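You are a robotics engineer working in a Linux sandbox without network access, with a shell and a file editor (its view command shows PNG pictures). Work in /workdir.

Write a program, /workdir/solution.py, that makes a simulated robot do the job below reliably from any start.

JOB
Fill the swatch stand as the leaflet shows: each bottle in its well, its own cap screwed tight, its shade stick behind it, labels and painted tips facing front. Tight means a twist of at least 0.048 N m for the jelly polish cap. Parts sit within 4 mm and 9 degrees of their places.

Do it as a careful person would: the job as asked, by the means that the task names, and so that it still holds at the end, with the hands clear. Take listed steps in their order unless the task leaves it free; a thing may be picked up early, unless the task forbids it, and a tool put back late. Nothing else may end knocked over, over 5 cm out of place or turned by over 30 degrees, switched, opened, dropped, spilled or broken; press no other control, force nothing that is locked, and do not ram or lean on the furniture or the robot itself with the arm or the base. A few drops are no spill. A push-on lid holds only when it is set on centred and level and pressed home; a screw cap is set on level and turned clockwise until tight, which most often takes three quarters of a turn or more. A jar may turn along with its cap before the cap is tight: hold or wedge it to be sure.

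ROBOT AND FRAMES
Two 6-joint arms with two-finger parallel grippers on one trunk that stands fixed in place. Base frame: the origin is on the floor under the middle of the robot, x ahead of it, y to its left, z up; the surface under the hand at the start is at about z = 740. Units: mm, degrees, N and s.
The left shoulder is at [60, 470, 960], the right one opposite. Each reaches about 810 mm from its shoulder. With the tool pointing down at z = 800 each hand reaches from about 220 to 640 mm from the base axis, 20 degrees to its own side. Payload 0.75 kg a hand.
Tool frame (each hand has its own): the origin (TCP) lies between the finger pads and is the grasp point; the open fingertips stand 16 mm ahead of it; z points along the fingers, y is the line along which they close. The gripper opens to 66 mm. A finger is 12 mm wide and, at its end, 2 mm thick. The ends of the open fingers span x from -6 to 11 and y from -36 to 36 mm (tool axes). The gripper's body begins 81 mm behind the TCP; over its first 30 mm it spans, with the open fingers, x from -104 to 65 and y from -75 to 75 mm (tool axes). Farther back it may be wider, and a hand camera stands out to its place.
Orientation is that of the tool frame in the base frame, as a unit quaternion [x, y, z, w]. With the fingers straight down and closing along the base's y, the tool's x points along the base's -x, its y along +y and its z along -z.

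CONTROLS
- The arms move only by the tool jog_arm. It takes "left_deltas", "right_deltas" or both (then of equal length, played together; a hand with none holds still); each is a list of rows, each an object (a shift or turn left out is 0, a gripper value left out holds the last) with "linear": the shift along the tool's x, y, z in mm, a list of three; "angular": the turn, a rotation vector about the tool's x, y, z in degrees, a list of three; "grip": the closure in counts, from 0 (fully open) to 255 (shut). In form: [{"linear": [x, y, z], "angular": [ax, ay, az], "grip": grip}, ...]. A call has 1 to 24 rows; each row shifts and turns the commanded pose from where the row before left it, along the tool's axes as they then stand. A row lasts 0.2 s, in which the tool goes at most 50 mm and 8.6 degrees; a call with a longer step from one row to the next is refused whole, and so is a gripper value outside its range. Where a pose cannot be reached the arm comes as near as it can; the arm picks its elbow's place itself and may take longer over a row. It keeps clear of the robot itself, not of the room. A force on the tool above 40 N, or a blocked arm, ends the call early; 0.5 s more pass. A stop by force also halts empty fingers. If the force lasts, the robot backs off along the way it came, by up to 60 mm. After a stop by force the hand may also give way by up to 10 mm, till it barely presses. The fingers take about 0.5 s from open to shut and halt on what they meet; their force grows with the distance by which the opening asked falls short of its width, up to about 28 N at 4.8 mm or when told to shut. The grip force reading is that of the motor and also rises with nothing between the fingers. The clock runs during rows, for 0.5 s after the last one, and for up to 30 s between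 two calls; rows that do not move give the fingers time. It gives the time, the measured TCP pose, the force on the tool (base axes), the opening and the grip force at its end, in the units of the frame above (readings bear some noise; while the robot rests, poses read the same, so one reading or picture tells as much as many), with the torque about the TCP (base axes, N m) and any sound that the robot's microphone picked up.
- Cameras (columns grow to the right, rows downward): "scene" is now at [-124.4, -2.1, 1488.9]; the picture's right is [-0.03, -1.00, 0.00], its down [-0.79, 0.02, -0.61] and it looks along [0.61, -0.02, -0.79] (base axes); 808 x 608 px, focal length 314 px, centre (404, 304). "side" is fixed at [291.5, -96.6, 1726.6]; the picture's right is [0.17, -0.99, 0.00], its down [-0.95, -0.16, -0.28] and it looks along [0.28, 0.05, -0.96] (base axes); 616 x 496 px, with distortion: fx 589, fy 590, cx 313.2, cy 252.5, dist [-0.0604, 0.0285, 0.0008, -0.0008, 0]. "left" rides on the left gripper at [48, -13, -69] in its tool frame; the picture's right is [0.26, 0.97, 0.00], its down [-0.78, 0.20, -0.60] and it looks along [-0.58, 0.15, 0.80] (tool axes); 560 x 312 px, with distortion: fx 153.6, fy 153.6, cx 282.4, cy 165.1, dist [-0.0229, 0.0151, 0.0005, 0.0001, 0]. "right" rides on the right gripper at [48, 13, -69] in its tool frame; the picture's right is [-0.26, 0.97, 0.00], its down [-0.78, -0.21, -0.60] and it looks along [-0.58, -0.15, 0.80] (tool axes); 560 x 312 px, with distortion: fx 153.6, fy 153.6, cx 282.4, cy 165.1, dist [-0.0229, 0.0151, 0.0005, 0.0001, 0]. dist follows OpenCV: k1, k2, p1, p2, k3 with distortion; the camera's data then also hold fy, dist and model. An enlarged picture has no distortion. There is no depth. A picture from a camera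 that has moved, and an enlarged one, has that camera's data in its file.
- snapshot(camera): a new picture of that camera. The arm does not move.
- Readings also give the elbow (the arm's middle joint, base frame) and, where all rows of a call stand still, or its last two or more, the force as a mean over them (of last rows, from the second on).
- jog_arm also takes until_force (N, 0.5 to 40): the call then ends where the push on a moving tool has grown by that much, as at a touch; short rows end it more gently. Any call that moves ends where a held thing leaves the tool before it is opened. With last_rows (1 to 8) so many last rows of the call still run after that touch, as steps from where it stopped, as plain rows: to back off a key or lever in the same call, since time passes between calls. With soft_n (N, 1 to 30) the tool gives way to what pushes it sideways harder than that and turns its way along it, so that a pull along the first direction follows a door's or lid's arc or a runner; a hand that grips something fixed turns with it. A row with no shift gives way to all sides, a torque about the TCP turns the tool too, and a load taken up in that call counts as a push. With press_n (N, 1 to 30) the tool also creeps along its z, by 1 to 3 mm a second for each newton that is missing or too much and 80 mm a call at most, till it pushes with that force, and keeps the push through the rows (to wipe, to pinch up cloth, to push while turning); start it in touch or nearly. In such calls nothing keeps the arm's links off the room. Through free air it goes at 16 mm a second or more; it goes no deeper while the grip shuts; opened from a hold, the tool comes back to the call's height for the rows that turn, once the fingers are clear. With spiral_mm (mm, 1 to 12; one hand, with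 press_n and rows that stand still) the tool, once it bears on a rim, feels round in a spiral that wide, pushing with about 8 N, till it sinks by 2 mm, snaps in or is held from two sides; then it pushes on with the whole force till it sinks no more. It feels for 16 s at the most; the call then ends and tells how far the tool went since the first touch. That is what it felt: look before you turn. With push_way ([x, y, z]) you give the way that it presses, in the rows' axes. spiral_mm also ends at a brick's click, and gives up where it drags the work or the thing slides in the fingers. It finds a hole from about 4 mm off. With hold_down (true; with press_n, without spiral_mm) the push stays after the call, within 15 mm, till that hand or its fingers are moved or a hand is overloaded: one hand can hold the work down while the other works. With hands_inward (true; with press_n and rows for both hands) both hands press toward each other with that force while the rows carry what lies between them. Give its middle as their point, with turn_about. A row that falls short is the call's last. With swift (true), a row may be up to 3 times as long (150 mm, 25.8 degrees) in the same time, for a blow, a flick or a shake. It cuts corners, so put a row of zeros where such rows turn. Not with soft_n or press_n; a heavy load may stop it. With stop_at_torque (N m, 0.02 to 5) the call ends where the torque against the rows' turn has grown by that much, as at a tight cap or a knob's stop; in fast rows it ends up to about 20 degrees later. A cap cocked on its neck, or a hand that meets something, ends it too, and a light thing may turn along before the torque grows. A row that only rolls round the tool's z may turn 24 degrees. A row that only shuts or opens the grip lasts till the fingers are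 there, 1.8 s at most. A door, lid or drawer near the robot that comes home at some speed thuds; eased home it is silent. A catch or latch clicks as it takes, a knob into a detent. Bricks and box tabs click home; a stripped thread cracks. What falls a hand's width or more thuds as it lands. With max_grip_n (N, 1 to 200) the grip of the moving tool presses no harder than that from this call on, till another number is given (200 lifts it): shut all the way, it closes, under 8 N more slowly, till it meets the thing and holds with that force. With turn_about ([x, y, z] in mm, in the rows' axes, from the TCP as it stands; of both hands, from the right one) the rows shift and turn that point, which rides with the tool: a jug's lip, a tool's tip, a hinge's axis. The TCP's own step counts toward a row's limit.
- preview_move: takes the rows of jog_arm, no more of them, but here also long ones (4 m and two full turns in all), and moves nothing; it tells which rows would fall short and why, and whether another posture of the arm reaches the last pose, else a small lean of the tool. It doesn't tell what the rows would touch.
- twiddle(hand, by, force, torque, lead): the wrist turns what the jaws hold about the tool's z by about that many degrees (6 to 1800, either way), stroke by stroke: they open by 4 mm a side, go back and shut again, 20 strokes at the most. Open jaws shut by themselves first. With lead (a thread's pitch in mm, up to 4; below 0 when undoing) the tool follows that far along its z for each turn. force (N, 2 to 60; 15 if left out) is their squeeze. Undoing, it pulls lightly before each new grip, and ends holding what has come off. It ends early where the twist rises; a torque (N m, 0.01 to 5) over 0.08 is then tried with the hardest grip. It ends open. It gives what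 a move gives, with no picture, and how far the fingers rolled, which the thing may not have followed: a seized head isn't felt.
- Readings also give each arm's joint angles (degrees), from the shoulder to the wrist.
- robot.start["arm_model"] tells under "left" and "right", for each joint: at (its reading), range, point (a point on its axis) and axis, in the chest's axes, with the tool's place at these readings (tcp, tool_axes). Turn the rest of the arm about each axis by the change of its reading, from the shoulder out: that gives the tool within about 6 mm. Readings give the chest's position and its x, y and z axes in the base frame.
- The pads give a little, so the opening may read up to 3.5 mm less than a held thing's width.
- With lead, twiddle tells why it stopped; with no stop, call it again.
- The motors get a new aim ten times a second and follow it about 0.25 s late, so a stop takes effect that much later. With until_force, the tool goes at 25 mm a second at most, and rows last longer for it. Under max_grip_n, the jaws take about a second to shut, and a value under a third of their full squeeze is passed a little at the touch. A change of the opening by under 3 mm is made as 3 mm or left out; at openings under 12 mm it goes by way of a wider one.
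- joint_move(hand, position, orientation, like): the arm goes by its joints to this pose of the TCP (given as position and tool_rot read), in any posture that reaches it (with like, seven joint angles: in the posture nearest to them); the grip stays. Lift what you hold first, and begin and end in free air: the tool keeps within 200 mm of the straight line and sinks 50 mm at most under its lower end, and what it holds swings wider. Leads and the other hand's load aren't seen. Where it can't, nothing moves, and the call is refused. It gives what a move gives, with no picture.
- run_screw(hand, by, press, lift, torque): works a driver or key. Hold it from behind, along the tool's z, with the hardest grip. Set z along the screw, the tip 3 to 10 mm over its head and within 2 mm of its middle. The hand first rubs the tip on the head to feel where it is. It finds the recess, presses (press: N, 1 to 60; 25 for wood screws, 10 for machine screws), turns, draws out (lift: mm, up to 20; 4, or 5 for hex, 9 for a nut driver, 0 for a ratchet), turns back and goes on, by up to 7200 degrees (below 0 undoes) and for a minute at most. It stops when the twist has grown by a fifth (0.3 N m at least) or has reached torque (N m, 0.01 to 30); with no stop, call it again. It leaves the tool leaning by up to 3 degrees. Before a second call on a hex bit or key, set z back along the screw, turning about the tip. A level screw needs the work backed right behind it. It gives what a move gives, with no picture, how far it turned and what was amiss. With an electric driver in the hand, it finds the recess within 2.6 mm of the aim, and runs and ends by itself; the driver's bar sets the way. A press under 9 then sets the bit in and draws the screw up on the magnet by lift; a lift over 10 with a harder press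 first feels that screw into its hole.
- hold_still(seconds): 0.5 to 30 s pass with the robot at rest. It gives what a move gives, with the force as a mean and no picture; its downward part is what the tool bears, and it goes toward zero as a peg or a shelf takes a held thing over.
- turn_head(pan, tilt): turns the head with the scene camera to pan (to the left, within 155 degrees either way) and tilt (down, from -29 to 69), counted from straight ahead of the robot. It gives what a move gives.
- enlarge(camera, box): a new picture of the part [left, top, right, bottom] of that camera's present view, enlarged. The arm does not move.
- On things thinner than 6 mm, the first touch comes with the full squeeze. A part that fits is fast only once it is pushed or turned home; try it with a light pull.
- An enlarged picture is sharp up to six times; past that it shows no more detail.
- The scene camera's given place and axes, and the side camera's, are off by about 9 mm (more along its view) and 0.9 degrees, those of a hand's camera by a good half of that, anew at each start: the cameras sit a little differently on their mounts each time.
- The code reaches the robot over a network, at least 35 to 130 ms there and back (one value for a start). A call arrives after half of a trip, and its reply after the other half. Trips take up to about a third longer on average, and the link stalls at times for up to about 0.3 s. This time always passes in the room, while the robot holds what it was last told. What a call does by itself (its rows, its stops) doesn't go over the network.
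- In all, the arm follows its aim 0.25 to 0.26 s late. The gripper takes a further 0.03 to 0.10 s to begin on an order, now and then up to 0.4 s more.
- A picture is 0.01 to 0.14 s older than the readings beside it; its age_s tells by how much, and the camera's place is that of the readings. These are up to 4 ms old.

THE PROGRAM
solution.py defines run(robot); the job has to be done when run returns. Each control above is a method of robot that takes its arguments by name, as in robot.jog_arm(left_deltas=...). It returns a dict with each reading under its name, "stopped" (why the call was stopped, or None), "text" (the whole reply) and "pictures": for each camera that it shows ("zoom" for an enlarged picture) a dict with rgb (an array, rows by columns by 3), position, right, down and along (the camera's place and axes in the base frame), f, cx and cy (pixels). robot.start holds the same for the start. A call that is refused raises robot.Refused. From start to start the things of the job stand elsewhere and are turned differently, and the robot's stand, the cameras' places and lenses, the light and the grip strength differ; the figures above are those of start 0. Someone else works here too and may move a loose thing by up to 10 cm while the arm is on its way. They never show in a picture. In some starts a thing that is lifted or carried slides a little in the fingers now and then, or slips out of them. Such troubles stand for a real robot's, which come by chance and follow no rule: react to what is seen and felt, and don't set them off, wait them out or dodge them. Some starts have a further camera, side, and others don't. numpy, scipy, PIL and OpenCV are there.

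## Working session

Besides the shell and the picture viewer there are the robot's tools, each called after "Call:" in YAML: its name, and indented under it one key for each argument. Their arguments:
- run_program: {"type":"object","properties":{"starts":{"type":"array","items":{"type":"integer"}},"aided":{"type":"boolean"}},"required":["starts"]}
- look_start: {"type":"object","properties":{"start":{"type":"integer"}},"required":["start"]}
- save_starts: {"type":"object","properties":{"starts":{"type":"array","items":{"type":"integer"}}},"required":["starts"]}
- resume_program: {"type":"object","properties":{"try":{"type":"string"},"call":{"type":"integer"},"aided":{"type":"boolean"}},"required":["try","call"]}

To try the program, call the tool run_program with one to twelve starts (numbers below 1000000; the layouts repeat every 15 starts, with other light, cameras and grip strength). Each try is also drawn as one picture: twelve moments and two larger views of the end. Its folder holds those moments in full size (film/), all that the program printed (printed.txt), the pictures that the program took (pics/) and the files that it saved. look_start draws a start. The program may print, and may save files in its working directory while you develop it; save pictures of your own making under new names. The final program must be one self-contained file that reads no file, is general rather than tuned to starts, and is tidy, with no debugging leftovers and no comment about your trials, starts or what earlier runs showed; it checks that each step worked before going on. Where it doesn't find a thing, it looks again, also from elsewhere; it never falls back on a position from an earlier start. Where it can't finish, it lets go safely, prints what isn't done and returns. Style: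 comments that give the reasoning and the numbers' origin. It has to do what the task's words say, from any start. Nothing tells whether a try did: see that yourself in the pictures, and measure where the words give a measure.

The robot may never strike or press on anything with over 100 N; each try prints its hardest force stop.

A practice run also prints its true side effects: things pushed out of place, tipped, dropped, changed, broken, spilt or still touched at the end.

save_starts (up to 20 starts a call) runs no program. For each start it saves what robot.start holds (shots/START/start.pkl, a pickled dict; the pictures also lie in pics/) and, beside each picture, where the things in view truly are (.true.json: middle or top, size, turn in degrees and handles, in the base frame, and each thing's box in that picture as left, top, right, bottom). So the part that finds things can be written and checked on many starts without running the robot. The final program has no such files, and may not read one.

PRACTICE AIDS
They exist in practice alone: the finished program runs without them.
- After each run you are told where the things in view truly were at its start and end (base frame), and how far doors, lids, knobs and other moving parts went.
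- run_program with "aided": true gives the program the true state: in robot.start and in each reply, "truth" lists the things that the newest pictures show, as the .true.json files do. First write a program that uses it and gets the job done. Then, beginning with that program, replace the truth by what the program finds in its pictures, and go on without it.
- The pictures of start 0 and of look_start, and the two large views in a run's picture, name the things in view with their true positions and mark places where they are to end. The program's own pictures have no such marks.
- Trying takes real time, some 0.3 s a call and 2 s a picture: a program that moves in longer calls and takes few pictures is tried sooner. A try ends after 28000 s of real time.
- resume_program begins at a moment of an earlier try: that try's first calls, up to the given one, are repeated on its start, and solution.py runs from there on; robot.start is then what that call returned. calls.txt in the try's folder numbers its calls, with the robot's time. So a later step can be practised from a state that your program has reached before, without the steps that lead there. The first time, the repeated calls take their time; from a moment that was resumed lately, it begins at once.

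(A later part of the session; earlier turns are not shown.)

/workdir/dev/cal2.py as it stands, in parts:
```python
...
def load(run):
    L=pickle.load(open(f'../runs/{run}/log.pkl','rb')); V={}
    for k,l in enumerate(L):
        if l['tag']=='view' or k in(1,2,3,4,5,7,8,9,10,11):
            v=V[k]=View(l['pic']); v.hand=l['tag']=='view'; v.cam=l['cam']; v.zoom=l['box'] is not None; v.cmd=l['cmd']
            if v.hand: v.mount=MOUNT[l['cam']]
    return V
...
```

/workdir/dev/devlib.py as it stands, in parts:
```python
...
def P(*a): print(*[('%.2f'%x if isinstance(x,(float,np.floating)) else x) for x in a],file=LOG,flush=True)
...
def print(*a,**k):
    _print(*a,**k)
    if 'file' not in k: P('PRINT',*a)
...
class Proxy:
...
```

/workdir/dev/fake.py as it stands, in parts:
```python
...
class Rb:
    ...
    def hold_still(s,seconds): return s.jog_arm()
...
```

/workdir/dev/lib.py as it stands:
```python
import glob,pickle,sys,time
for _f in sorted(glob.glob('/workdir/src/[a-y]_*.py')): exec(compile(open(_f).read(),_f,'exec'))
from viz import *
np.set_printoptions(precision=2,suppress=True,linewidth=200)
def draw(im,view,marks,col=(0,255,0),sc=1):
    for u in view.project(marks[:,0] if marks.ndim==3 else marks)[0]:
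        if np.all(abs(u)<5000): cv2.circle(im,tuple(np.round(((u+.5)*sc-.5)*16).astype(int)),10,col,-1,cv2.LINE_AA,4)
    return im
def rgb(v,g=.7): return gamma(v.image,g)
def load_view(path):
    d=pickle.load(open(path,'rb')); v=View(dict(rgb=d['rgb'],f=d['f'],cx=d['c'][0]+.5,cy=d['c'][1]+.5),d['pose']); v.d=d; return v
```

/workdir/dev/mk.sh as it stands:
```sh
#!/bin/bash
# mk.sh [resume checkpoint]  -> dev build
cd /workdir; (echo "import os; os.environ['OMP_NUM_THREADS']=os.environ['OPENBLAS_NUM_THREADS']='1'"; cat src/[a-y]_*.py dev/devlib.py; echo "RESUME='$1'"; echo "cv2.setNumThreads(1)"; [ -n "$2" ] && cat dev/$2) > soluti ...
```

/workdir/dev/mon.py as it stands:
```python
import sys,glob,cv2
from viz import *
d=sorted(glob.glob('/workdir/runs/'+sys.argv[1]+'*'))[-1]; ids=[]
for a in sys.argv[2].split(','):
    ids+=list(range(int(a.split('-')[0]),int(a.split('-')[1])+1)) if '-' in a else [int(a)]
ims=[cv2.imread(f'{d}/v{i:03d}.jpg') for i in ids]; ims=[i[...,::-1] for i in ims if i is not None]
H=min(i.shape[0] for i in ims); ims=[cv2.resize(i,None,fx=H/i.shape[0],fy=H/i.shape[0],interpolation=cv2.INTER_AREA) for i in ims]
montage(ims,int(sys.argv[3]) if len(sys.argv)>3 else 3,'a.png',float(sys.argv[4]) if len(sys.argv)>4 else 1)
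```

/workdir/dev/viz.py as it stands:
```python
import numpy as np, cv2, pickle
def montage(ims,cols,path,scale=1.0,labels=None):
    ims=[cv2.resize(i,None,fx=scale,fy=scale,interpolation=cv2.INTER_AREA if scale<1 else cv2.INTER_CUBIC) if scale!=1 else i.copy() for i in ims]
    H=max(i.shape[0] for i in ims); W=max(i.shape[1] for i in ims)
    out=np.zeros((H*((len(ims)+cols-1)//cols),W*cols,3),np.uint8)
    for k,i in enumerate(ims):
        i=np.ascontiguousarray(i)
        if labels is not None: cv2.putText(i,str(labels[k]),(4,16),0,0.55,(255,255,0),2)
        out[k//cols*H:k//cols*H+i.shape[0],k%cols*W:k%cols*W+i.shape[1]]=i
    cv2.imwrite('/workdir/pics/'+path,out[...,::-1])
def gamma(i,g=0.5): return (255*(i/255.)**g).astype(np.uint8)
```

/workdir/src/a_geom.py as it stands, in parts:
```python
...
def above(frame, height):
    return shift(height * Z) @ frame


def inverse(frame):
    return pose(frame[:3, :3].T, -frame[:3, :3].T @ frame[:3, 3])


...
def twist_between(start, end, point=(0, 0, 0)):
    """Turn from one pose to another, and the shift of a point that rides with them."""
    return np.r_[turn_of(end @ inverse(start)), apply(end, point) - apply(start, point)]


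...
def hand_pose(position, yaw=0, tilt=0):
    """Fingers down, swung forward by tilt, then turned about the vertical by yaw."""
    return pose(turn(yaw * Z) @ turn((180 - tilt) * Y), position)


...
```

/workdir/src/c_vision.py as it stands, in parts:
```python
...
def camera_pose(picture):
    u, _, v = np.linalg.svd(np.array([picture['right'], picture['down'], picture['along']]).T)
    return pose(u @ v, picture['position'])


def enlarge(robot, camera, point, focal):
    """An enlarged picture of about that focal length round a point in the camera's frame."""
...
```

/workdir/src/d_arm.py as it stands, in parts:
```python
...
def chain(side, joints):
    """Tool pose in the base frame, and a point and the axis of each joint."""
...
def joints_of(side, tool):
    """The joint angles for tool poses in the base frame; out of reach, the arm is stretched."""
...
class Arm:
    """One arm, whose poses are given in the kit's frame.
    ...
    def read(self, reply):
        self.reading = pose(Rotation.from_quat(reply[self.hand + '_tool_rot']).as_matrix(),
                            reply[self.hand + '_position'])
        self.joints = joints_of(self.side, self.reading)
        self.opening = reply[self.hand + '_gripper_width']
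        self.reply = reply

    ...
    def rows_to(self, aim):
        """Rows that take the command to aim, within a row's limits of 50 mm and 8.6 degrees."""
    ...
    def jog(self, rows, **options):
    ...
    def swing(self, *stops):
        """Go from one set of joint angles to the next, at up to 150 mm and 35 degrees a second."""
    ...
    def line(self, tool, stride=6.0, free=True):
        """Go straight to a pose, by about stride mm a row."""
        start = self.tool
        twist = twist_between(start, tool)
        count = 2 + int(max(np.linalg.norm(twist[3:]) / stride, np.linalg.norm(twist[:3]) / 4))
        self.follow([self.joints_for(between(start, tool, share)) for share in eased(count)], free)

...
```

```bash
cd /workdir; python -c "
import json
d=json.load(open('shots/2/pics/000_scene.true.json'))
print(json.dumps(d)[:2600])"; cat runs/016_start131/calls.txt | sed -n 548,582p; ls shots/2/pics; python - <<'E'
import pickle
s=pickle.load(open('/workdir/shots/2/start.pkl','rb'))
print({k:(v if k not in('pictures','text') else '...') for k,v in s.items()})
E
```

```text
{"time_s": 0.0, "things": [{"name": "jelly polish bottle", "centre": [523.0, 187.0, 768.0], "size": [22.0, 16.0, 40.0], "yaw": -90.0, "tilt": 0, "foot_top_z": [748.0, 788.0], "box": [351, 264, 361, 277]}, {"name": "shade stick", "centre": [616.0, -243.0, 800.0], "size": [11.0, 3.0, 100.0], "yaw": -90.0, "tilt": 2, "foot_top_z": [750.0, 850.0], "box": [504, 238, 515, 257]}, {"name": "jelly polish bottle", "centre": [473.0, 142.0, 768.0], "size": [22.0, 16.0, 40.0], "yaw": -90.0, "tilt": 0, "foot_top_z": [748.0, 788.0], "box": [365, 279, 374, 292]}, {"name": "shade stick", "centre": [616.0, 190.0, 800.0], "size": [11.0, 3.0, 100.0], "yaw": -90.0, "tilt": 2, "foot_top_z": [750.0, 850.0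]}, {"name": "jelly polish bottle", "centre": [523.0, 232.0, 768.0], "size": [22.0, 16.0, 40.0], "yaw": -90.0, "tilt": 0, "foot_top_z": [748.0, 788.0], "box": [335, 263, 345, 276]}, {"name": "shade stick", "centre": [616.0, -329.0, 800.0], "size": [11.0, 3.0, 100.0], "yaw": -90.0, "tilt": 2, "foot_top_z": [750.0, 850.0]}, {"name": "jelly polish bottle", "centre": [473.0, 232.0, 768.0], "size": [22.0, 16.0, 40.0], "yaw": -90.0, "tilt": 0, "foot_top_z": [748.0, 788.0], "box": [332, 277, 342, 290]}, {"name": "shade stick", "centre": [616.0, 233.0, 800.0], "size": [11.0, 3.0, 100.0], "yaw": -90.0, "tilt": 2, "foot_top_z": [750.0, 850.0], "box": [340, 225, 347, 247]}, {"name": "jelly polish bottle", "centre": [523.0, 142.0, 768.0], "size": [22.0, 16.0, 40.0], "yaw": -90.0, "tilt": 0, "foot_top_z": [748.0, 788.0], "box": [367, 265, 376, 278]}, {"name": "shade stick", "centre": [616.0, 147.0, 800.0], "size": [11.0, 3.0, 100.0], "yaw": -90.0, "tilt": 2, "foot_top_z": [750.0, 850.0], "box": [371, 227, 376, 249]}, {"name": "jelly polish bottle", "centre": [473.0, 187.0, 768.0], "size": [22.0, 16.0, 40.0], "yaw": -90.0, "tilt": 0, "foot_top_z": [748.0, 788.0], "box": [348, 278, 358, 291]}, {"name": "shade stick", "centre": [616.0, -286.0, 800.0], "size": [11.0, 3.0, 100.0], "yaw": -90.0, "tilt": 2, "foot_top_z": [750.0, 850.0]}, {"name": "jelly polish cap", "centre": [473.0, -328.0, 782.0], "size": [17.0, 17.0, 59.0], "yaw": -90.0, "tilt": 0, "foot_top_z": [753.0, 812.0], "box": [542, 284, 552, 296]}, {"name": "jelly polish cap", "centre": [523.0, -283.0, 782.0], "size": [17.0, 17.0, 59.0], "yaw": -90.0, "tilt": 0, "foot_top_z": [753.0, 812.0], "box": [522, 268, 532, 281]}, {"name": "jelly polish cap", "centre": [473.0, -238.0, 782.0], "size": [17.0, 17.0, 59.0], "yaw": -90.0, "tilt":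 0, "foot_top_z": [753.0, 812.0], "box": [508, 281, 517, 294]}, {"name": "jelly polish cap", "centre": [5
548 761.8 s jog_arm
549 765.8 s jog_arm
550 765.9 s enlarge
551 767.4 s jog_arm
552 768.6 s jog_arm
553 769.8 s jog_arm
554 771.0 s jog_arm
555 772.2 s jog_arm
556 773.4 s jog_arm
557 773.5 s enlarge
558 774.8 s jog_arm
559 776.0 s jog_arm
560 777.2 s jog_arm
561 778.5 s jog_arm
562 779.6 s jog_arm
563 780.9 s jog_arm
564 780.9 s enlarge
565 782.2 s jog_arm
566 783.4 s jog_arm
567 784.6 s jog_arm
568 785.8 s jog_arm
569 787.0 s jog_arm
570 788.2 s jog_arm
571 788.3 s enlarge
572 789.8 s jog_arm
573 791.0 s jog_arm
574 792.2 s jog_arm
575 793.4 s jog_arm
576 794.6 s jog_arm
577 795.8 s jog_arm
578 795.9 s enlarge
579 797.7 s jog_arm
580 797.8 s enlarge
581 799.2 s jog_arm
582 800.4 s jog_arm
000_left.json
000_left.png
000_left.true.json
000_right.json
000_right.png
000_right.true.json
000_scene.json
000_scene.png
000_scene.true.json
000_side.json
000_side.png
000_side.true.json
{'stopped': None, 'text': '...', 'clock': 0.0, 'left_position': [316.2, 159.8, 1083.8], 'left_tool_rot': [0.0, 1.0, 0.005, -0.004], 'left_force': [0.0, -0.3, -0.4], 'left_wrist_torque': [-0.01, 0.02, 0.03], 'left_gripper_width': 66.1, 'left_grip_force': 0.0, 'left_joint angles': [50.5, 9.3, 0.0, 73.6, 0.0, 97.9, 50.4], 'left_elbow': [128.1, 387.1, 1245.9], 'right_position': [267.5, -112.1, 1081.8], 'right_tool_rot': [0.0, 1.0, -0.005, -0.003], 'right_force': [0.7, -0.4, 0.2], 'right_wrist_torque': [-0.02, 0.03, 0.02], 'right_gripper_width': 66.1, 'right_grip_force': 0.1, 'right_joint angles': [59.9, 11.6, 0.0, 70.8, 0.0, 98.3, 59.8], 'right_elbow': [120.0, -367.0, 1242.0], 'chest position': [0.0, 0.1, 960.1], 'chest axes': [[1.0, 0.0, 0.0], [0.0, 1.0, 0.0], [0.0, 0.0, 1.0]], 'head pan, tilt': [3.8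, 52.4], 'pictures': '...', 'arm_model': {'left': {'at': [50.46, 9.29, 0.0, 73.59, -0.02, 97.89, 50.43], 'range': [[-175.0, 175.0], [-104.0, 70.0], [0.0, 0.0], [2.0, 178.0], [-175.0, 175.0], [-105.0, 126.0], [-175.0, 175.0]], 'point': [[60.0, 470.0, -48.0], [60.0, 470.0, 0.0], [60.0, 470.0, 0.0], [128.2, 387.4, 286.5], [254.6, 234.3, 311.3], [317.8, 157.8, 323.7], [316.9, 158.9, 218.9]], 'axis': [[0.0, 0.0, -1.0], [0.7711, 0.6367, 0.0], [0.0, 0.0, 0.0], [0.7711, 0.6367, 0.0], [-0.6318, 0.7652, -0.124], [0.7711, 0.6367, 0.0004], [0.0082, -0.0105, 0.9999]], 'slides': [False, False, False, False, False, False, False], 'tcp': [316.2, 159.9, 123.9], 'tool_axes': [[-1.0, -0.0004, 0.0074], [-0.0003, 0.9999, 0.0105], [-0.0074, 0.0105, -0.9999]]}, 'right': {'at': [59.88, 11.59, 0.0, 70.82, 0.02, 98.26, 59.82], 'range': [[-175.0, 175.0], [-104.0, 70.0], [0.0, 0.0], [2.0, 178.0], [-175.0, 175.0], [-105.0, 126.0], [-175.0, 175.0]], 'point': [[60.0, -470.0, -48.1], [60.0, -470.0, 0.0], [60.0, -470.0, 0.0], [119.5, -367.4, 281.9], [219.0, -195.9, 308.3], [268.8, -110.2, 321.5], [268.1, -111.2, 216.8]], 'axis': [[0.0, 0.0, 1.0], [-0.8649, 0.5019, 0.0], [0.0, 0.0, 0.0], [-0.8649, 0.5019, 0.0], [0.4975, 0.8574, 0.132], [-0.865, 0.5018, 0.0004], [-0.0062, -0.01, -0.9999]], 'slides': [False, False, False, False, False, False, False], 'tcp': [267.6, -112.2, 121.8], 'tool_axes': [[-1.0, -0.0002, 0.0054], [-0.0003, 1.0, -0.0099], [-0.0054, -0.01, -0.9999]]}}}
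```

```bash
cd /workdir/dev; python mon.py 016_start131 155,156,157,158 2 1
```

```text
(no output)
```

View /workdir/pics/a.png

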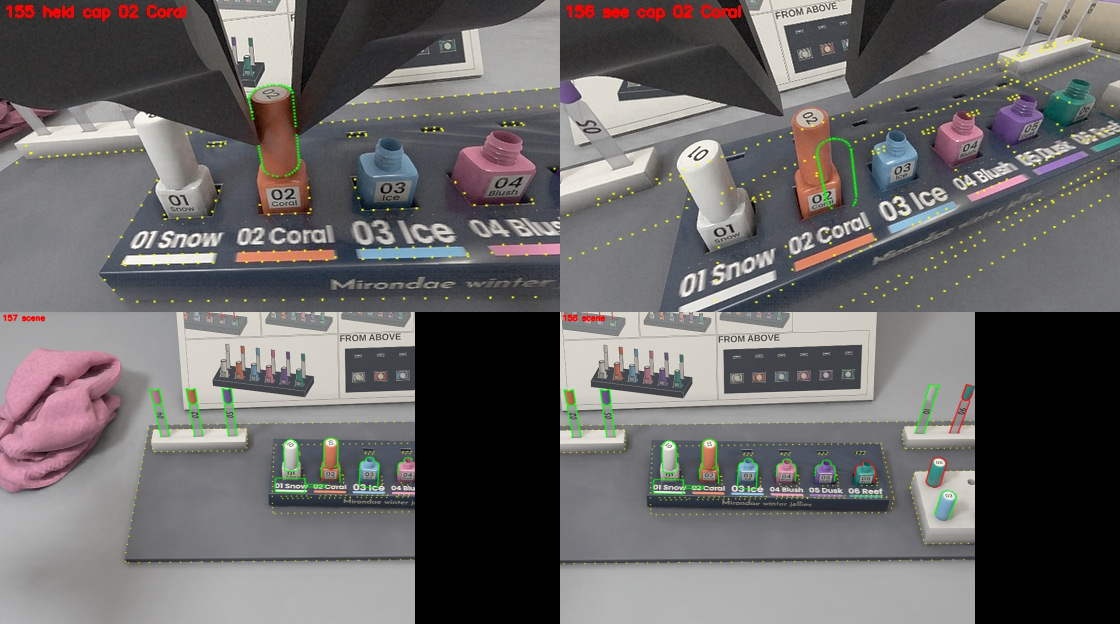

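```bash
cd /workdir/dev; python - <<'E'
import cv2
a=cv2.imread('/workdir/runs/016_start131/v158.jpg')
a=cv2.resize(a[200:450,100:808],None,fx=1.7,fy=1.7,interpolation=cv2.INTER_CUBIC)
cv2.imwrite('/workdir/pics/a.png',a)
E
python - <<'E'
import json,glob
for k in (2,3,11):
  for f in glob.glob(f'/workdir/shots/{k}/pics/*.true.json'):
    d=json.load(open(f)); print(k,f[-22:],sorted({t['name'] for t in d['things']}), [x for x in d if x!='things'])
E
```

```text
2 ics/000_side.true.json ['jelly polish bottle', 'jelly polish cap', 'shade stick'] ['time_s']
2 cs/000_scene.true.json ['jelly polish bottle', 'jelly polish cap', 'shade stick'] ['time_s']
2 cs/000_right.true.json ['jelly polish bottle', 'jelly polish cap', 'shade stick'] ['time_s']
2 ics/000_left.true.json ['jelly polish bottle', 'jelly polish cap', 'shade stick'] ['time_s']
3 ics/000_side.true.json ['jelly polish bottle', 'jelly polish cap', 'shade stick'] ['time_s']
3 cs/000_scene.true.json ['jelly polish bottle', 'jelly polish cap', 'shade stick'] ['time_s']
3 cs/000_right.true.json ['jelly polish bottle', 'jelly polish cap', 'shade stick'] ['time_s']
3 ics/000_left.true.json ['jelly polish bottle', 'jelly polish cap', 'shade stick'] ['time_s']
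11 ics/000_side.true.json ['jelly polish bottle', 'jelly polish cap', 'shade stick'] ['time_s']
11 cs/000_scene.true.json ['jelly polish bottle', 'jelly polish cap', 'shade stick'] ['time_s']
11 cs/000_right.true.json ['jelly polish bottle', 'jelly polish cap', 'shade stick'] ['time_s']
11 ics/000_left.true.json ['jelly polish bottle', 'jelly polish cap', 'shade stick'] ['time_s']
```

View /workdir/pics/a.png

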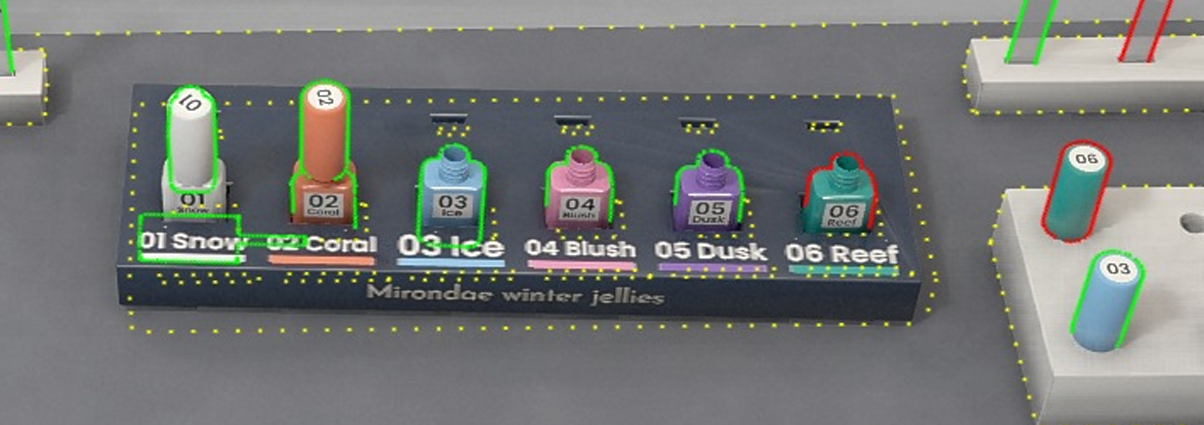

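```bash
cd /workdir; rm -f runs/016_start12[038]/pics/* ; for k in 120 123 128; do (cd runs/016_start$k; ls v*.pkl | awk 'NR>520' | xargs rm -f); done; du -sh runs
cat > dev/x1.py <<'E'


def run(robot):
    R[0]=Proxy(robot); rb=R[0]; D=[]
    arms=[Arm(rb,'left'),Arm(rb,'right')]
    for a in arms: a.swing(a.parked)
    a=arms[1]
    def cam():
        p=rb.enlarge(camera=a.hand,box=[0,0,280,156]); return p,camera_pose(p['pictures']['zoom'])
    def rec(tag,*x): D.append((tag,x,rb.clock,joints_of(a.side,a.aim),a.joints.copy(),a.reading.copy(),np.array(a.reply[a.hand+'_joint angles']),np.array(a.reply[a.hand+'_force'])))
    for pos,yaw,tilt in (((330,-250,930),0,10),((533,67,920),45,38)):
        a.swing(joints_of(a.side,hand_pose(pos,yaw,tilt)))
        for dz in (-8,8,-4):
            a.line(above(a.tool,dz)); T=a.reading; p,C=cam()
            P(dz,'cam-read',twist_between(T,C@inverse(a.told_mount)),[k for k in p if k not in('text','pictures')] if dz==-8 else '')
            for s in (.5,2,6):
                a.read(rb.hold_still(seconds=s)); P('   hold',s,twist_between(T,a.reading))
            p,C=cam(); P('   cam-read',twist_between(a.reading,C@inverse(a.told_mount)))
    def go(c,tag,*x):
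        a.jog(a.rows_to(chain(a.side,c)[0])+[{}]); rec(tag,*x)
    c0=joints_of(a.side,a.aim)
    for j in range(6):
        st=[.15,.25,.25,.2,.2,.2][j]; c=c0.copy()
        for d in [1]*7+[-1]*14+[1]*10:
            c[j]+=d*st; go(c,'stair',j)
        if j in(1,2,4):
            for d in [1]*10:
                c[j]+=d*.04; go(c,'fine',j)
        go(c0,'back',j)
    pickle.dump(D,open('D.pkl','wb'))
E
dev/mk.sh "" x1.py
```

```text
4.1G	runs
```

Call:
run_program:
  starts: [120,131]
  aided: true

```text
start 120: the program ran to its end; ended at 299 s after 263 calls; force stops 0; side effects: none; picture: runs/017_start120/film.png
truly, at the start (base frame, mm): jelly polish bottle middle [523.0, 187.0, 768.0], turned -90.0 degrees; shade stick middle [616.0, -243.0, 800.0], turned -90.0 degrees; jelly polish bottle middle [473.0, 142.0, 768.0], turned -90.0 degrees; shade stick middle [616.0, 190.0, 800.0], turned -90.0 degrees; jelly polish bottle middle [523.0, 232.0, 768.0], turned -90.0 degrees; shade stick middle [616.0, -329.0, 800.0], turned -90.0 degrees; jelly polish bottle middle [487.0, 225.0, 768.0], turned -157.0 degrees; shade stick middle [616.0, 233.0, 800.0], turned -90.0 degrees; jelly polish bottle middle [523.0, 142.0, 768.0], turned -90.0 degrees; shade stick middle [616.0, 147.0, 800.0], turned -90.0 degrees; jelly polish bottle middle [473.0, 187.0, 768.0], turned -90.0 degrees; shade stick middle [616.0, -286.0, 800.0], turned -90.0 degrees; jelly polish cap middle [473.0, -328.0, 782.0], turned -90.0 degrees; jelly polish cap middle [523.0, -283.0, 782.0], turned -90.0 degrees; jelly polish cap middle [473.0, -238.0, 782.0], turned -90.0 degrees; jelly polish cap middle [523.0, -328.0, 782.0], turned -90.0 degrees
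truly, at the end (base frame, mm): jelly polish bottle middle [523.0, 187.0, 768.0], turned -90.0 degrees; shade stick middle [616.0, -243.0, 800.0], turned -90.0 degrees; jelly polish bottle middle [473.0, 142.0, 768.0], turned -90.0 degrees; shade stick middle [616.0, 190.0, 800.0], turned -90.0 degrees; jelly polish bottle middle [523.0, 232.0, 768.0], turned -90.0 degrees; shade stick middle [616.0, -329.0, 800.0], turned -90.0 degrees; jelly polish bottle middle [487.0, 225.0, 768.0], turned -157.0 degrees; shade stick middle [616.0, 233.0, 800.0], turned -90.0 degrees; jelly polish bottle middle [523.0, 142.0, 768.0], turned -90.0 degrees; shade stick middle [616.0, 147.0, 800.0], turned -90.0 degrees; jelly polish bottle middle [473.0, 187.0, 768.0], turned -90.0 degrees; shade stick middle [616.0, -286.0, 800.0], turned -90.0 degrees; jelly polish cap middle [473.0, -328.0, 782.0], turned -90.0 degrees; jelly polish cap middle [523.0, -283.0, 782.0], turned -90.0 degrees; jelly polish cap middle [473.0, -238.0, 782.0], turned -90.0 degrees; jelly polish cap middle [523.0, -328.0, 782.0], turned -90.0 degrees

start 131: the program ran to its end; ended at 310 s after 263 calls; force stops 0; side effects: none; picture: runs/017_start131/film.png
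truly, at the start (base frame, mm): jelly polish bottle middle [523.0, 137.0, 768.0], turned -90.0 degrees; shade stick middle [616.0, -293.0, 800.0], turned -90.0 degrees; jelly polish bottle middle [473.0, 92.0, 768.0], turned -90.0 degrees; shade stick middle [616.0, 140.0, 800.0], turned -90.0 degrees; jelly polish bottle middle [541.0, 198.0, 768.0], turned 12.0 degrees; shade stick middle [616.0, -379.0, 800.0], turned -90.0 degrees; jelly polish bottle middle [473.0, 182.0, 768.0], turned -90.0 degrees; shade stick middle [616.0, 183.0, 800.0], turned -90.0 degrees; jelly polish bottle middle [523.0, 92.0, 768.0], turned -90.0 degrees; shade stick middle [616.0, 97.0, 800.0], turned -90.0 degrees; jelly polish bottle middle [473.0, 137.0, 768.0], turned -90.0 degrees; shade stick middle [616.0, -336.0, 800.0], turned -90.0 degrees; jelly polish cap middle [473.0, -378.0, 782.0], turned -90.0 degrees; jelly polish cap middle [523.0, -333.0, 782.0], turned -90.0 degrees; jelly polish cap middle [473.0, -288.0, 782.0], turned -90.0 degrees; jelly polish cap middle [523.0, -378.0, 782.0], turned -90.0 degrees
truly, at the end (base frame, mm): jelly polish bottle middle [523.0, 137.0, 768.0], turned -90.0 degrees; shade stick middle [616.0, -293.0, 800.0], turned -90.0 degrees; jelly polish bottle middle [473.0, 92.0, 768.0], turned -90.0 degrees; shade stick middle [616.0, 140.0, 800.0], turned -90.0 degrees; jelly polish bottle middle [541.0, 198.0, 768.0], turned 12.0 degrees; shade stick middle [616.0, -379.0, 800.0], turned -90.0 degrees; jelly polish bottle middle [473.0, 182.0, 768.0], turned -90.0 degrees; shade stick middle [616.0, 183.0, 800.0], turned -90.0 degrees; jelly polish bottle middle [523.0, 92.0, 768.0], turned -90.0 degrees; shade stick middle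 [616.0, 97.0, 800.0], turned -90.0 degrees; jelly polish bottle middle [473.0, 137.0, 768.0], turned -90.0 degrees; shade stick middle [616.0, -336.0, 800.0], turned -90.0 degrees; jelly polish cap middle [473.0, -378.0, 782.0], turned -90.0 degrees; jelly polish cap middle [523.0, -333.0, 782.0], turned -90.0 degrees; jelly polish cap middle [473.0, -288.0, 782.0], turned -90.0 degrees; jelly polish cap middle [523.0, -378.0, 782.0], turned -90.0 degrees
```

```bash
cd /workdir; cat runs/017_start120/out.txt | cut -c1-250; python - <<'E'
import pickle,numpy as np
np.set_printoptions(precision=2,suppress=True,linewidth=220)
for k in (120,131):
  D=pickle.load(open(f'runs/017_start{k}/D.pkl','rb'))
  print(k,D[0][3],D[0][4],D[0][6])
  for j in range(6):
    for tag in('stair','fine'):
        r=[d for d in D if d[0]==tag and d[1]==(j,)]
        if r: print(tag,j,'lag',' '.join('%.2f'%(d[4][j]-d[3][j]) for d in r)); print('     q',' '.join('%.2f'%(d[4][j]-r[0][4][j]) for d in r))
    r=[d for d in D if d[1]==(j,)]; q=np.array([d[4] for d in r]); print('   others range',np.ptp(q,axis=0))
E
```

```text
-8 cam-read [ 0.1 -0.1 -0.  -0.2  0.   0.1] ['stopped', '1.98 times; it has an f, cx and cy of its own', 'truth']
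   hold 0.50 [ 0.   0.   0.  -0.2 -0.1 -0.4]
   hold 2 [ 0.   0.1 -0.1 -0.8 -0.6 -0.9]
   hold 6 [-0.1  0.2 -0.1 -1.4 -0.8 -2.1]
   cam-read [ 0.  -0.1  0.1  0.   0.   0.1]
8 cam-read [ 0.  -0.   0.   0.2 -0.1  0.2] 
   hold 0.50 [ 0.  -0.  -0.1  0.3  0.2  0.5]
   hold 2 [ 0.2 -0.2 -0.1  1.1  0.5  1.5]
   hold 6 [ 0.4 -0.2 -0.1  1.6  1.2  3.5]
   cam-read [ 0.1 -0.1  0.   0.4 -0.1  0.2]
-4 cam-read [ 0.1 -0.   0.  -0.  -0.1  0.2] 
   hold 0.50 [-0.1  0.  -0.  -0.2 -0.2 -0.3]
   hold 2 [-0.1  0.1 -0.  -0.6 -0.4 -0.9]
   hold 6 [-0.2  0.2 -0.  -1.  -0.7 -2. ]
   cam-read [ 0.1 -0.   0.1  0.1  0.  -0.1]
-8 cam-read [ 0.2 -0.1  0.  -1.  -0.5  0.2] ['stopped', '1.98 times; it has an f, cx and cy of its own', 'truth']
   hold 0.50 [0.  0.  0.  0.1 0.1 0.2]
   hold 2 [ 0.2 -0.1 -0.   0.2  0.1  0.4]
   hold 6 [ 0.1 -0.2 -0.1  0.4  0.1  0.1]
   cam-read [ 0.1  0.1  0.1 -0.9 -0.4  0.2]
8 cam-read [ 0.1  0.   0.1 -1.1 -0.3  0.1] 
   hold 0.50 [ 0.   0.   0.  -0.1  0.   0.2]
   hold 2 [ 0.   0.   0.  -0.4  0.3  0.8]
   hold 6 [ 0.2 -0.1  0.1 -0.5  0.5  2.7]
   cam-read [ 0.1  0.   0.1 -1.2 -0.4  0.1]
-4 cam-read [ 0.1  0.1  0.1 -0.8 -0.3  0.2] 
   hold 0.50 [0.  0.  0.  0.  0.1 0.1]
   hold 2 [0.  0.  0.  0.  0.2 0. ]
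   hold 6 [ 0.   0.   0.   0.   0.3 -0.5]
   cam-read [ 0.1  0.   0.1 -1.  -0.3  0.3]
120 [49.56 63.14 19.96 -3.59 58.27  5.28] [49.48 66.29 13.03 -3.68 62.09  5.04] [49.5 66.1  0.  13.6 -3.8 61.7  5.1]
stair 0 lag -0.08 -0.05 -0.05 -0.07 0.00 -0.16 -0.28 -0.08 0.11 0.17 0.21 0.18 0.10 0.19 0.17 0.10 0.24 0.15 0.13 0.15 0.14 -0.07 -0.17 -0.21 -0.20 -0.19 -0.14 -0.10 -0.09 -0.05 -0.04
     q 0.00 0.18 0.32 0.45 0.68 0.66 0.70 0.74 0.78 0.70 0.59 0.40 0.18 0.11 -0.06 -0.28 -0.28 -0.53 -0.70 -0.83 -0.98 -1.04 -0.99 -0.89 -0.72 -0.56 -0.36 -0.18 -0.02 0.18 0.33
   others range [1.82 2.15 7.23 0.78 3.78 0.57]
stair 1 lag 2.50 2.11 1.66 1.67 1.15 1.61 0.75 1.77 1.99 1.51 2.06 2.40 2.73 4.09 2.49 3.04 4.75 4.97 4.78 4.06 4.67 4.76 4.13 5.00 2.72 2.13 2.86 1.59 1.38 1.74 1.22
     q 0.00 -0.15 -0.35 -0.09 -0.35 0.35 -0.25 0.51 0.48 -0.24 0.06 0.14 0.22 1.33 -0.51 -0.21 1.25 1.21 0.78 -0.19 0.16 0.50 0.13 1.25 -0.79 -1.12 -0.14 -1.16 -1.12 -0.51 -0.78
fine 1 lag 0.93 1.11 1.84 1.43 2.36 1.17 1.13 1.22 1.15 1.36
     q 0.00 0.22 1.00 0.62 1.59 0.44 0.44 0.57 0.54 0.79
   others range [0.11 2.49 8.71 0.38 4.8  0.29]
stair 2 lag -8.24 -5.27 -5.41 -8.61 -2.38 -2.68 -0.75 -2.74 -4.05 -3.43 -5.51 -5.87 -5.85 -4.26 -3.91 -5.61 -5.48 -5.65 -6.74 -6.49 -3.78 -4.17 -4.49 -4.38 -3.48 -4.98 -3.01 -3.22 -3.20 -2.84 -2.89
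     q 0.00 3.22 3.33 0.37 6.86 6.81 8.98 6.75 5.19 5.56 3.23 2.61 2.39 3.73 3.83 1.88 1.76 1.34 0.00 0.00 2.46 2.32 2.24 2.61 3.76 2.51 4.73 4.77 5.04 5.65 5.85
fine 2 lag -3.15 -2.87 -2.67 -2.71 -5.04 -4.69 -4.33 -4.43 -4.71 -4.29
     q 0.00 0.32 0.57 0.57 -1.72 -1.34 -0.94 -1.00 -1.24 -0.77
   others range [0.08 2.12 8.98 0.49 4.06 0.39]
stair 3 lag -0.11 -0.32 -0.17 -0.23 -0.42 -0.04 -0.13 -0.04 0.17 0.01 0.05 0.30 0.52 0.05 0.37 0.32 0.08 0.36 0.54 0.24 0.30 0.27 -0.01 -0.30 -0.11 -0.31 0.10 -0.23 -0.46 -0.25 -0.39
     q 0.00 -0.02 0.34 0.48 0.49 1.06 1.18 1.07 1.08 0.71 0.56 0.61 0.63 -0.05 0.08 -0.17 -0.61 -0.53 -0.55 -1.05 -1.20 -1.02 -1.10 -1.20 -0.80 -0.80 -0.20 -0.33 -0.35 0.06 0.12
   others range [0.13 2.52 5.36 2.38 2.94 0.61]
stair 4 lag 2.12 1.75 0.91 2.70 2.11 0.44 1.69 2.45 2.50 2.29 3.05 4.64 4.45 2.67 3.68 3.51 3.41 4.90 4.17 3.28 4.71 4.53 4.32 3.40 1.84 2.43 3.45 1.56 2.44 1.44 2.34
     q 0.00 -0.17 -0.82 1.18 0.79 -0.68 0.77 1.33 1.18 0.76 1.33 2.72 2.32 0.35 1.16 0.79 0.49 1.78 0.85 -0.24 0.99 1.01 1.00 0.28 -1.08 -0.29 0.93 -0.76 0.32 -0.48 0.62
fine 4 lag 3.04 4.04 3.26 3.75 4.11 3.59 2.17 2.10 0.92 0.63
     q 0.00 1.04 0.31 0.83 1.23 0.75 -0.63 -0.65 -1.80 -2.05
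   others range [0.11 2.62 7.03 0.59 4.57 0.36]
stair 5 lag -0.27 -0.13 -0.30 -0.55 -0.23 -0.42 -0.21 0.06 0.25 -0.20 -0.06 -0.28 -0.06 0.14 -0.22 -0.00 0.25 -0.14 -0.02 0.20 0.08 -0.15 -0.35 -0.17 -0.36 -0.57 -0.32 -0.53 -0.16 -0.46 -0.69
     q 0.00 0.33 0.36 0.31 0.83 0.85 1.26 1.32 1.32 0.66 0.60 0.19 0.21 0.21 -0.35 -0.33 -0.28 -0.87 -0.95 -0.93 -1.26 -1.29 -1.28 -0.91 -0.89 -0.90 -0.45 -0.46 0.11 0.01 -0.02
   others range [0.09 1.96 6.57 0.49 3.58 2.61]
131 [49.87 63.39 19.78 -3.45 57.74  5.71] [49.6  67.08 20.8  -3.28 56.92  5.35] [49.6 67.1  0.  20.9 -3.3 56.8  5.4]
stair 0 lag -0.27 -0.42 -0.27 -0.23 -0.18 -0.27 -0.27 -0.10 0.06 0.12 0.15 0.09 -0.01 0.09 0.06 0.02 0.00 0.08 0.02 0.07 -0.01 -0.19 -0.26 -0.20 -0.16 -0.20 -0.18 -0.30 -0.26 -0.16 -0.30
     q 0.00 0.00 0.30 0.49 0.70 0.76 0.90 0.92 0.94 0.85 0.73 0.51 0.27 0.22 0.04 -0.15 -0.32 -0.39 -0.61 -0.71 -0.93 -0.97 -0.89 -0.68 -0.49 -0.38 -0.21 -0.17 0.01 0.26 0.28
   others range [1.9  2.12 4.86 0.67 2.49 0.62]
stair 1 lag 1.17 1.97 2.02 1.91 0.96 0.76 1.19 2.78 2.21 2.17 2.67 3.90 3.46 3.66 2.44 3.54 4.51 4.31 3.20 2.93 3.06 3.72 2.54 2.56 1.75 1.84 0.87 1.99 0.59 0.85 2.40
     q 0.00 1.05 1.35 1.49 0.79 0.83 1.52 2.86 2.04 1.75 1.99 2.98 2.28 2.24 0.77 1.61 2.33 1.89 0.52 0.00 -0.11 0.80 -0.14 0.14 -0.43 -0.08 -0.80 0.56 -0.59 -0.07 1.73
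fine 1 lag 2.53 2.28 2.07 3.01 1.97 2.09 1.40 1.21 1.09 1.83
     q 0.00 -0.21 -0.39 0.59 -0.40 -0.25 -0.89 -1.05 -1.13 -0.34
   others range [0.18 3.95 9.47 0.5  4.5  0.48]
stair 2 lag 0.04 -0.15 0.39 -0.60 -0.62 1.73 -2.61 1.21 -1.13 1.54 0.51 1.55 2.12 0.57 2.52 1.53 3.43 -0.96 0.01 -1.42 -3.15 -3.33 -3.68 -1.70 -2.88 -1.58 2.34 0.91 -1.89 3.80 0.59
     q 0.00 0.06 0.85 0.11 0.34 2.94 -1.15 2.42 -0.17 2.25 0.97 1.76 2.08 0.28 1.99 0.74 2.39 -2.25 -1.53 -3.21 -5.19 -5.12 -5.22 -2.99 -3.92 -2.37 1.81 0.62 -1.93 4.01 1.05
fine 2 lag 1.23 1.33 1.89 -0.77 2.46 2.53 2.56 2.80 3.37 3.27
     q 0.00 0.14 0.74 -1.89 1.38 1.50 1.57 1.84 2.46 2.40
   others range [0.18 4.06 9.41 0.5  3.59 0.58]
stair 3 lag 0.05 0.21 0.15 0.31 0.30 -0.02 0.08 0.38 0.33 0.65 0.55 0.11 0.21 0.56 0.49 0.60 0.27 0.50 0.45 0.66 0.47 0.27 0.09 0.19 0.33 0.14 -0.06 -0.08 0.29 0.09 -0.15
     q 0.00 0.36 0.50 0.86 1.05 0.93 1.23 1.33 1.08 1.20 0.90 0.26 0.16 0.30 0.04 -0.05 -0.58 -0.55 -0.80 -0.79 -1.18 -1.18 -1.16 -0.86 -0.52 -0.51 -0.51 -0.33 0.24 0.24 0.19
   others range [0.07 2.19 5.74 2.51 2.76 0.51]
stair 4 lag -1.87 -2.15 0.01 -2.02 -2.00 -2.19 -1.82 -0.96 -0.50 -0.61 -2.07 -1.65 -1.57 -2.68 -2.28 -1.98 -1.33 -1.64 -1.46 -2.38 -1.47 -1.53 -2.25 -3.14 -2.95 -2.03 -1.35 -1.99 -1.64 -2.15 -2.03
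     q 0.00 -0.07 2.28 0.45 0.67 0.69 1.26 1.92 2.17 1.86 0.21 0.42 0.31 -1.00 -0.81 -0.70 -0.26 -0.77 -0.79 -1.91 -1.19 -1.06 -1.58 -2.27 -1.88 -0.76 0.12 -0.32 0.24 -0.07 0.24
fine 4 lag -1.82 -1.32 -1.24 -1.23 -1.33 -1.34 -2.34 -2.53 -2.39 -2.49
     q 0.00 0.55 0.67 0.71 0.66 0.68 -0.27 -0.42 -0.24 -0.31
   others range [0.1  2.32 5.4  0.45 4.55 0.28]
stair 5 lag -0.68 -0.36 -0.40 -0.25 -0.27 -0.59 -0.20 -0.52 -0.17 -0.25 -0.04 -0.33 -0.13 -0.47 -0.27 0.03 -0.53 -0.09 0.11 -0.42 -0.32 -0.51 -0.62 -0.13 -0.32 -0.61 -0.70 -0.31 -0.27 -0.47 -0.26
     q 0.00 0.53 0.69 1.03 1.21 1.09 1.68 1.17 1.31 1.03 1.05 0.56 0.56 0.02 0.01 0.11 -0.64 -0.41 -0.40 -1.13 -1.24 -1.22 -1.13 -0.45 -0.43 -0.53 -0.41 0.17 0.42 0.42 0.82
   others range [0.11 2.28 6.09 0.54 3.37 2.92]
```

```bash
cd /workdir/dev; cat > t1.py <<'E'
from lib import *
for k in (120,131):
  D=pickle.load(open(f'../runs/017_start{k}/D.pkl','rb'))
  print(k)
  for j in range(6):
    r=[d for d in D if d[0] in('stair','fine') and d[1]==(j,)]
    q=np.array([np.delete(d[6],2) for d in r]); c=np.array([d[3] for d in r])
    print(j,'q',' '.join('%.1f'%x for x in q[:,j]-q[0,j]),' others',np.ptp(q,axis=0), 'lag0 %.1f'%(q[0,j]-c[0,j]))
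    if j in(1,2,4):
        T=np.array([d[5] for d in r]); A=np.array([chain(-1,x)[0] for x in c])
        print('   z',' '.join('%.1f'%x for x in T[:,2,3]-T[0,2,3])); print('   zc',' '.join('%.1f'%x for x in A[:,2,3]-T[0,2,3]))
  E=np.array([twist_between(chain(-1,np.delete(d[6],2))[0],d[5]) for d in D]); print(E.mean(0),E.std(0))
E
python t1.py
```

```text
120
0 q 0.0 0.1 0.3 0.4 0.7 0.7 0.7 0.7 0.7 0.7 0.6 0.4 0.2 0.1 -0.1 -0.3 -0.3 -0.5 -0.7 -0.9 -1.0 -1.0 -1.0 -0.9 -0.7 -0.6 -0.4 -0.2 0.0 0.1 0.3  others [1.7 0.7 5.4 0.8 2.8 0.6] lag0 -0.1
1 q 0.0 0.0 -0.1 0.0 0.0 0.0 0.0 0.8 0.8 0.9 1.4 1.3 1.3 1.3 1.3 1.3 1.3 1.3 1.2 1.2 1.2 1.3 1.4 1.6 -0.5 -0.5 -0.5 -0.5 -0.5 -0.4 -0.2 -0.2 -0.2 -0.3 -0.3 0.2 0.3 0.3 0.3 0.4 0.4  others [0.1 2.1 8.6 0.3 4.6 0.3] lag0 2.5
   z 0.0 22.3 -3.8 18.2 10.8 12.4 12.6 15.0 14.9 21.6 23.5 27.3 28.2 28.7 29.0 29.3 29.8 30.2 30.6 31.1 31.5 31.9 29.7 21.7 12.5 38.3 21.6 14.1 21.2 25.7 24.2 23.7 21.7 5.5 6.3 21.7 21.7 21.7 21.7 21.6 21.5
   zc 27.8 24.6 21.5 18.4 15.2 12.1 9.0 12.1 15.2 18.4 21.5 24.6 27.8 30.9 34.0 37.1 40.3 43.4 46.5 49.7 52.8 49.7 46.5 43.4 40.3 37.1 34.0 30.9 27.8 24.6 21.5 21.0 20.5 20.0 19.5 19.0 18.5 18.0 17.5 17.0 16.5
2 q 0.0 0.3 0.0 0.0 5.5 4.6 7.9 5.7 4.2 3.8 3.0 0.6 1.0 -0.5 -0.6 -0.7 -0.8 -0.9 -1.0 -1.1 -1.1 -1.1 -1.2 -1.3 -1.1 -0.6 1.7 2.8 3.6 4.0 4.0 4.0 5.1 5.2 5.2 2.8 2.8 2.3 3.1 3.1 3.5  others [0.  1.6 9.2 0.3 3.7 0.2] lag0 -7.4
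   z 0.0 -3.9 -4.0 -4.8 -39.0 -30.0 -43.4 -30.4 -21.3 -18.8 -13.0 -3.4 -5.8 -0.3 1.1 2.1 2.2 3.4 3.7 3.9 4.7 4.9 4.9 4.7 1.8 -4.4 -23.2 -15.2 -20.6 -22.9 -23.0 -22.6 -28.7 -28.7 -28.7 -14.1 -14.6 -11.1 -17.0 -17.1 -18.9
   zc -4.4 -6.2 -8.0 -9.9 -11.7 -13.5 -15.4 -13.5 -11.7 -9.9 -8.0 -6.2 -4.4 -2.5 -0.7 1.2 3.0 4.9 6.7 8.6 10.4 8.6 6.7 4.9 3.0 1.2 -0.7 -2.5 -4.4 -6.2 -8.0 -8.3 -8.6 -8.9 -9.2 -9.5 -9.8 -10.1 -10.4 -10.7 -11.0
3 q 0.0 0.0 0.4 0.5 0.5 1.2 1.2 1.2 1.2 0.8 0.8 0.6 0.6 0.0 0.0 0.0 -0.6 -0.6 -0.6 -1.1 -1.1 -1.1 -1.1 -1.1 -0.7 -0.7 -0.3 -0.3 -0.3 0.1 0.1  others [0.  0.7 3.1 2.3 1.6 0.3] lag0 -0.1
4 q 0.0 0.0 -0.6 0.9 1.2 -0.2 0.7 0.8 1.7 1.8 1.8 1.7 1.7 1.7 1.6 1.3 1.2 1.1 1.0 0.7 0.6 0.5 0.5 0.6 0.6 0.7 0.8 0.2 -0.1 -0.4 1.0 1.0 1.3 1.3 1.4 1.4 1.4 1.4 1.4 -0.4 -0.7  others [0.1 1.4 5.8 0.5 2.5 0.2] lag0 2.6
   z 0.0 -2.2 -7.7 7.2 10.3 -9.2 -0.7 -0.2 16.5 18.0 18.3 18.8 18.2 18.4 18.8 19.1 19.4 19.6 20.4 21.1 21.4 21.6 21.5 21.3 20.9 20.3 18.3 -0.4 -8.8 -11.2 4.2 4.7 8.6 9.0 9.1 9.1 9.1 8.7 8.7 -12.1 -12.2
   zc 16.9 16.5 16.1 15.7 15.2 14.8 14.4 14.8 15.2 15.7 16.1 16.5 16.9 17.4 17.8 18.3 18.7 19.1 19.6 20.0 20.5 20.0 19.6 19.1 18.7 18.3 17.8 17.4 16.9 16.5 16.1 16.0 15.9 15.8 15.7 15.7 15.6 15.5 15.4 15.3 15.2
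5 q 0.0 0.5 0.5 0.5 0.9 0.9 1.3 1.3 1.3 0.8 0.8 0.4 0.4 0.4 -0.2 -0.2 -0.2 -0.7 -0.7 -0.7 -1.1 -1.1 -1.1 -0.9 -0.8 -0.8 -0.3 -0.3 0.2 0.2 0.2  others [0.  0.4 4.9 0.4 2.7 2.4] lag0 -0.5
[ 0.05 -0.01 -0.03 -0.14 -0.05  0.49] [0.06 0.06 0.06 0.31 0.26 0.43]
131
0 q 0.0 0.0 0.3 0.5 0.7 0.7 0.9 0.9 0.9 0.8 0.7 0.5 0.3 0.2 0.0 -0.1 -0.3 -0.4 -0.6 -0.7 -1.0 -1.0 -0.9 -0.7 -0.5 -0.4 -0.2 -0.2 0.0 0.3 0.3  others [1.9 2.  4.3 0.6 2.1 0.5] lag0 -0.3
1 q 0.0 1.1 1.2 1.7 0.9 0.7 1.5 2.9 2.4 1.9 2.0 2.9 2.6 2.2 0.7 1.6 2.2 1.9 0.5 0.1 -0.2 0.6 0.0 0.1 -0.3 -0.3 -0.8 0.5 -0.3 0.0 2.2 2.1 1.7 1.6 2.4 1.4 1.5 1.1 1.1 0.8 1.5  others [0.2 3.7 7.1 0.5 3.8 0.4] lag0 1.5
   z 0.0 5.0 10.8 13.2 9.6 3.7 7.4 7.7 6.3 9.5 4.2 6.4 5.1 5.3 -1.2 4.6 9.0 9.2 15.5 16.4 17.4 25.8 17.5 22.1 20.7 19.2 18.9 26.1 20.0 19.9 18.8 17.1 15.1 14.6 15.9 9.3 9.2 9.3 9.0 8.8 8.6
   zc 49.0 45.9 42.8 39.6 36.5 33.4 30.2 33.4 36.5 39.6 42.8 45.9 49.0 52.2 55.3 58.5 61.6 64.7 67.9 71.0 74.1 71.0 67.9 64.7 61.6 58.5 55.3 52.2 49.0 45.9 42.8 42.3 41.8 41.3 40.8 40.3 39.8 39.3 38.8 38.3 37.8
2 q 0.0 1.4 2.0 0.3 1.4 4.3 -0.2 3.5 0.6 2.8 1.7 1.9 2.4 0.8 2.6 0.2 3.0 -2.1 -0.2 -4.0 -5.5 -5.9 -4.2 -3.1 -3.9 -0.6 2.6 1.1 -1.3 4.7 2.4 3.1 3.1 3.2 0.1 4.3 4.3 4.3 4.2 4.8 4.8  others [ 0.2  4.8 10.7  0.3  4.3  0.5] lag0 -1.2
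   z 0.0 -3.4 -3.1 -1.0 -3.1 -10.5 0.9 -6.5 -0.8 -4.9 -4.5 -4.3 -3.2 -2.2 -5.5 1.6 -4.4 10.5 6.0 28.5 34.2 -0.8 0.4 -1.3 24.0 -7.0 -10.1 -7.6 0.8 -15.5 -7.8 -7.5 -7.3 -6.9 -0.4 -12.7 -11.9 -11.4 -11.0 -10.5 -10.1
   zc 43.0 41.2 39.3 37.5 35.7 33.8 32.0 33.8 35.7 37.5 39.3 41.2 43.0 44.9 46.7 48.6 50.4 52.3 54.1 56.0 57.9 56.0 54.1 52.3 50.4 48.6 46.7 44.9 43.0 41.2 39.3 39.0 38.7 38.5 38.2 37.9 37.6 37.3 37.0 36.7 36.4
3 q 0.0 0.4 0.4 0.8 1.0 1.0 1.3 1.3 1.2 1.2 0.9 0.3 0.3 0.3 0.0 0.0 -0.5 -0.5 -0.8 -0.8 -1.0 -1.1 -1.1 -1.0 -0.4 -0.3 -0.3 -0.3 0.2 0.2 0.2  others [0.  2.  5.3 2.4 2.4 0.2] lag0 0.0
4 q 0.0 0.0 2.7 0.8 0.8 0.6 1.1 1.8 1.9 1.8 0.5 0.5 0.8 -0.8 -0.4 -0.5 -0.1 -0.8 -0.7 -1.8 -1.1 -1.1 -1.6 -1.9 -1.4 -0.9 0.1 -0.2 0.6 0.1 0.4 0.4 0.9 1.0 1.0 0.9 0.9 0.4 0.4 0.3 0.3  others [0.  2.3 5.7 0.4 4.6 0.2] lag0 -1.7
   z 0.0 0.0 0.8 -9.5 -8.4 -8.6 -8.2 -5.1 -4.7 -4.2 -4.9 -4.5 -4.3 -7.4 -5.7 -2.3 -1.8 -2.7 -2.0 -3.9 1.5 1.8 1.9 0.1 -0.1 -0.2 2.9 2.9 1.9 1.5 1.1 1.0 0.9 1.1 1.3 1.4 1.5 1.0 0.9 0.8 0.8
   zc 42.0 41.6 41.2 40.7 40.3 39.9 39.4 39.9 40.3 40.7 41.2 41.6 42.0 42.5 42.9 43.4 43.8 44.2 44.7 45.1 45.6 45.1 44.7 44.2 43.8 43.4 42.9 42.5 42.0 41.6 41.2 41.1 41.0 40.9 40.8 40.7 40.6 40.6 40.5 40.4 40.3
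5 q 0.0 0.5 0.6 1.0 1.1 1.1 1.7 1.2 1.3 1.0 1.0 0.5 0.5 0.0 0.0 0.1 -0.6 -0.6 -0.6 -1.2 -1.2 -1.2 -1.1 -0.5 -0.5 -0.5 -0.5 0.2 0.2 0.2 0.8  others [0.  1.9 5.2 0.4 2.8 2.9] lag0 -0.7
[ 0.05 -0.01 -0.04 -0.14 -0.1   0.51] [0.06 0.06 0.05 0.26 0.23 0.41]
```

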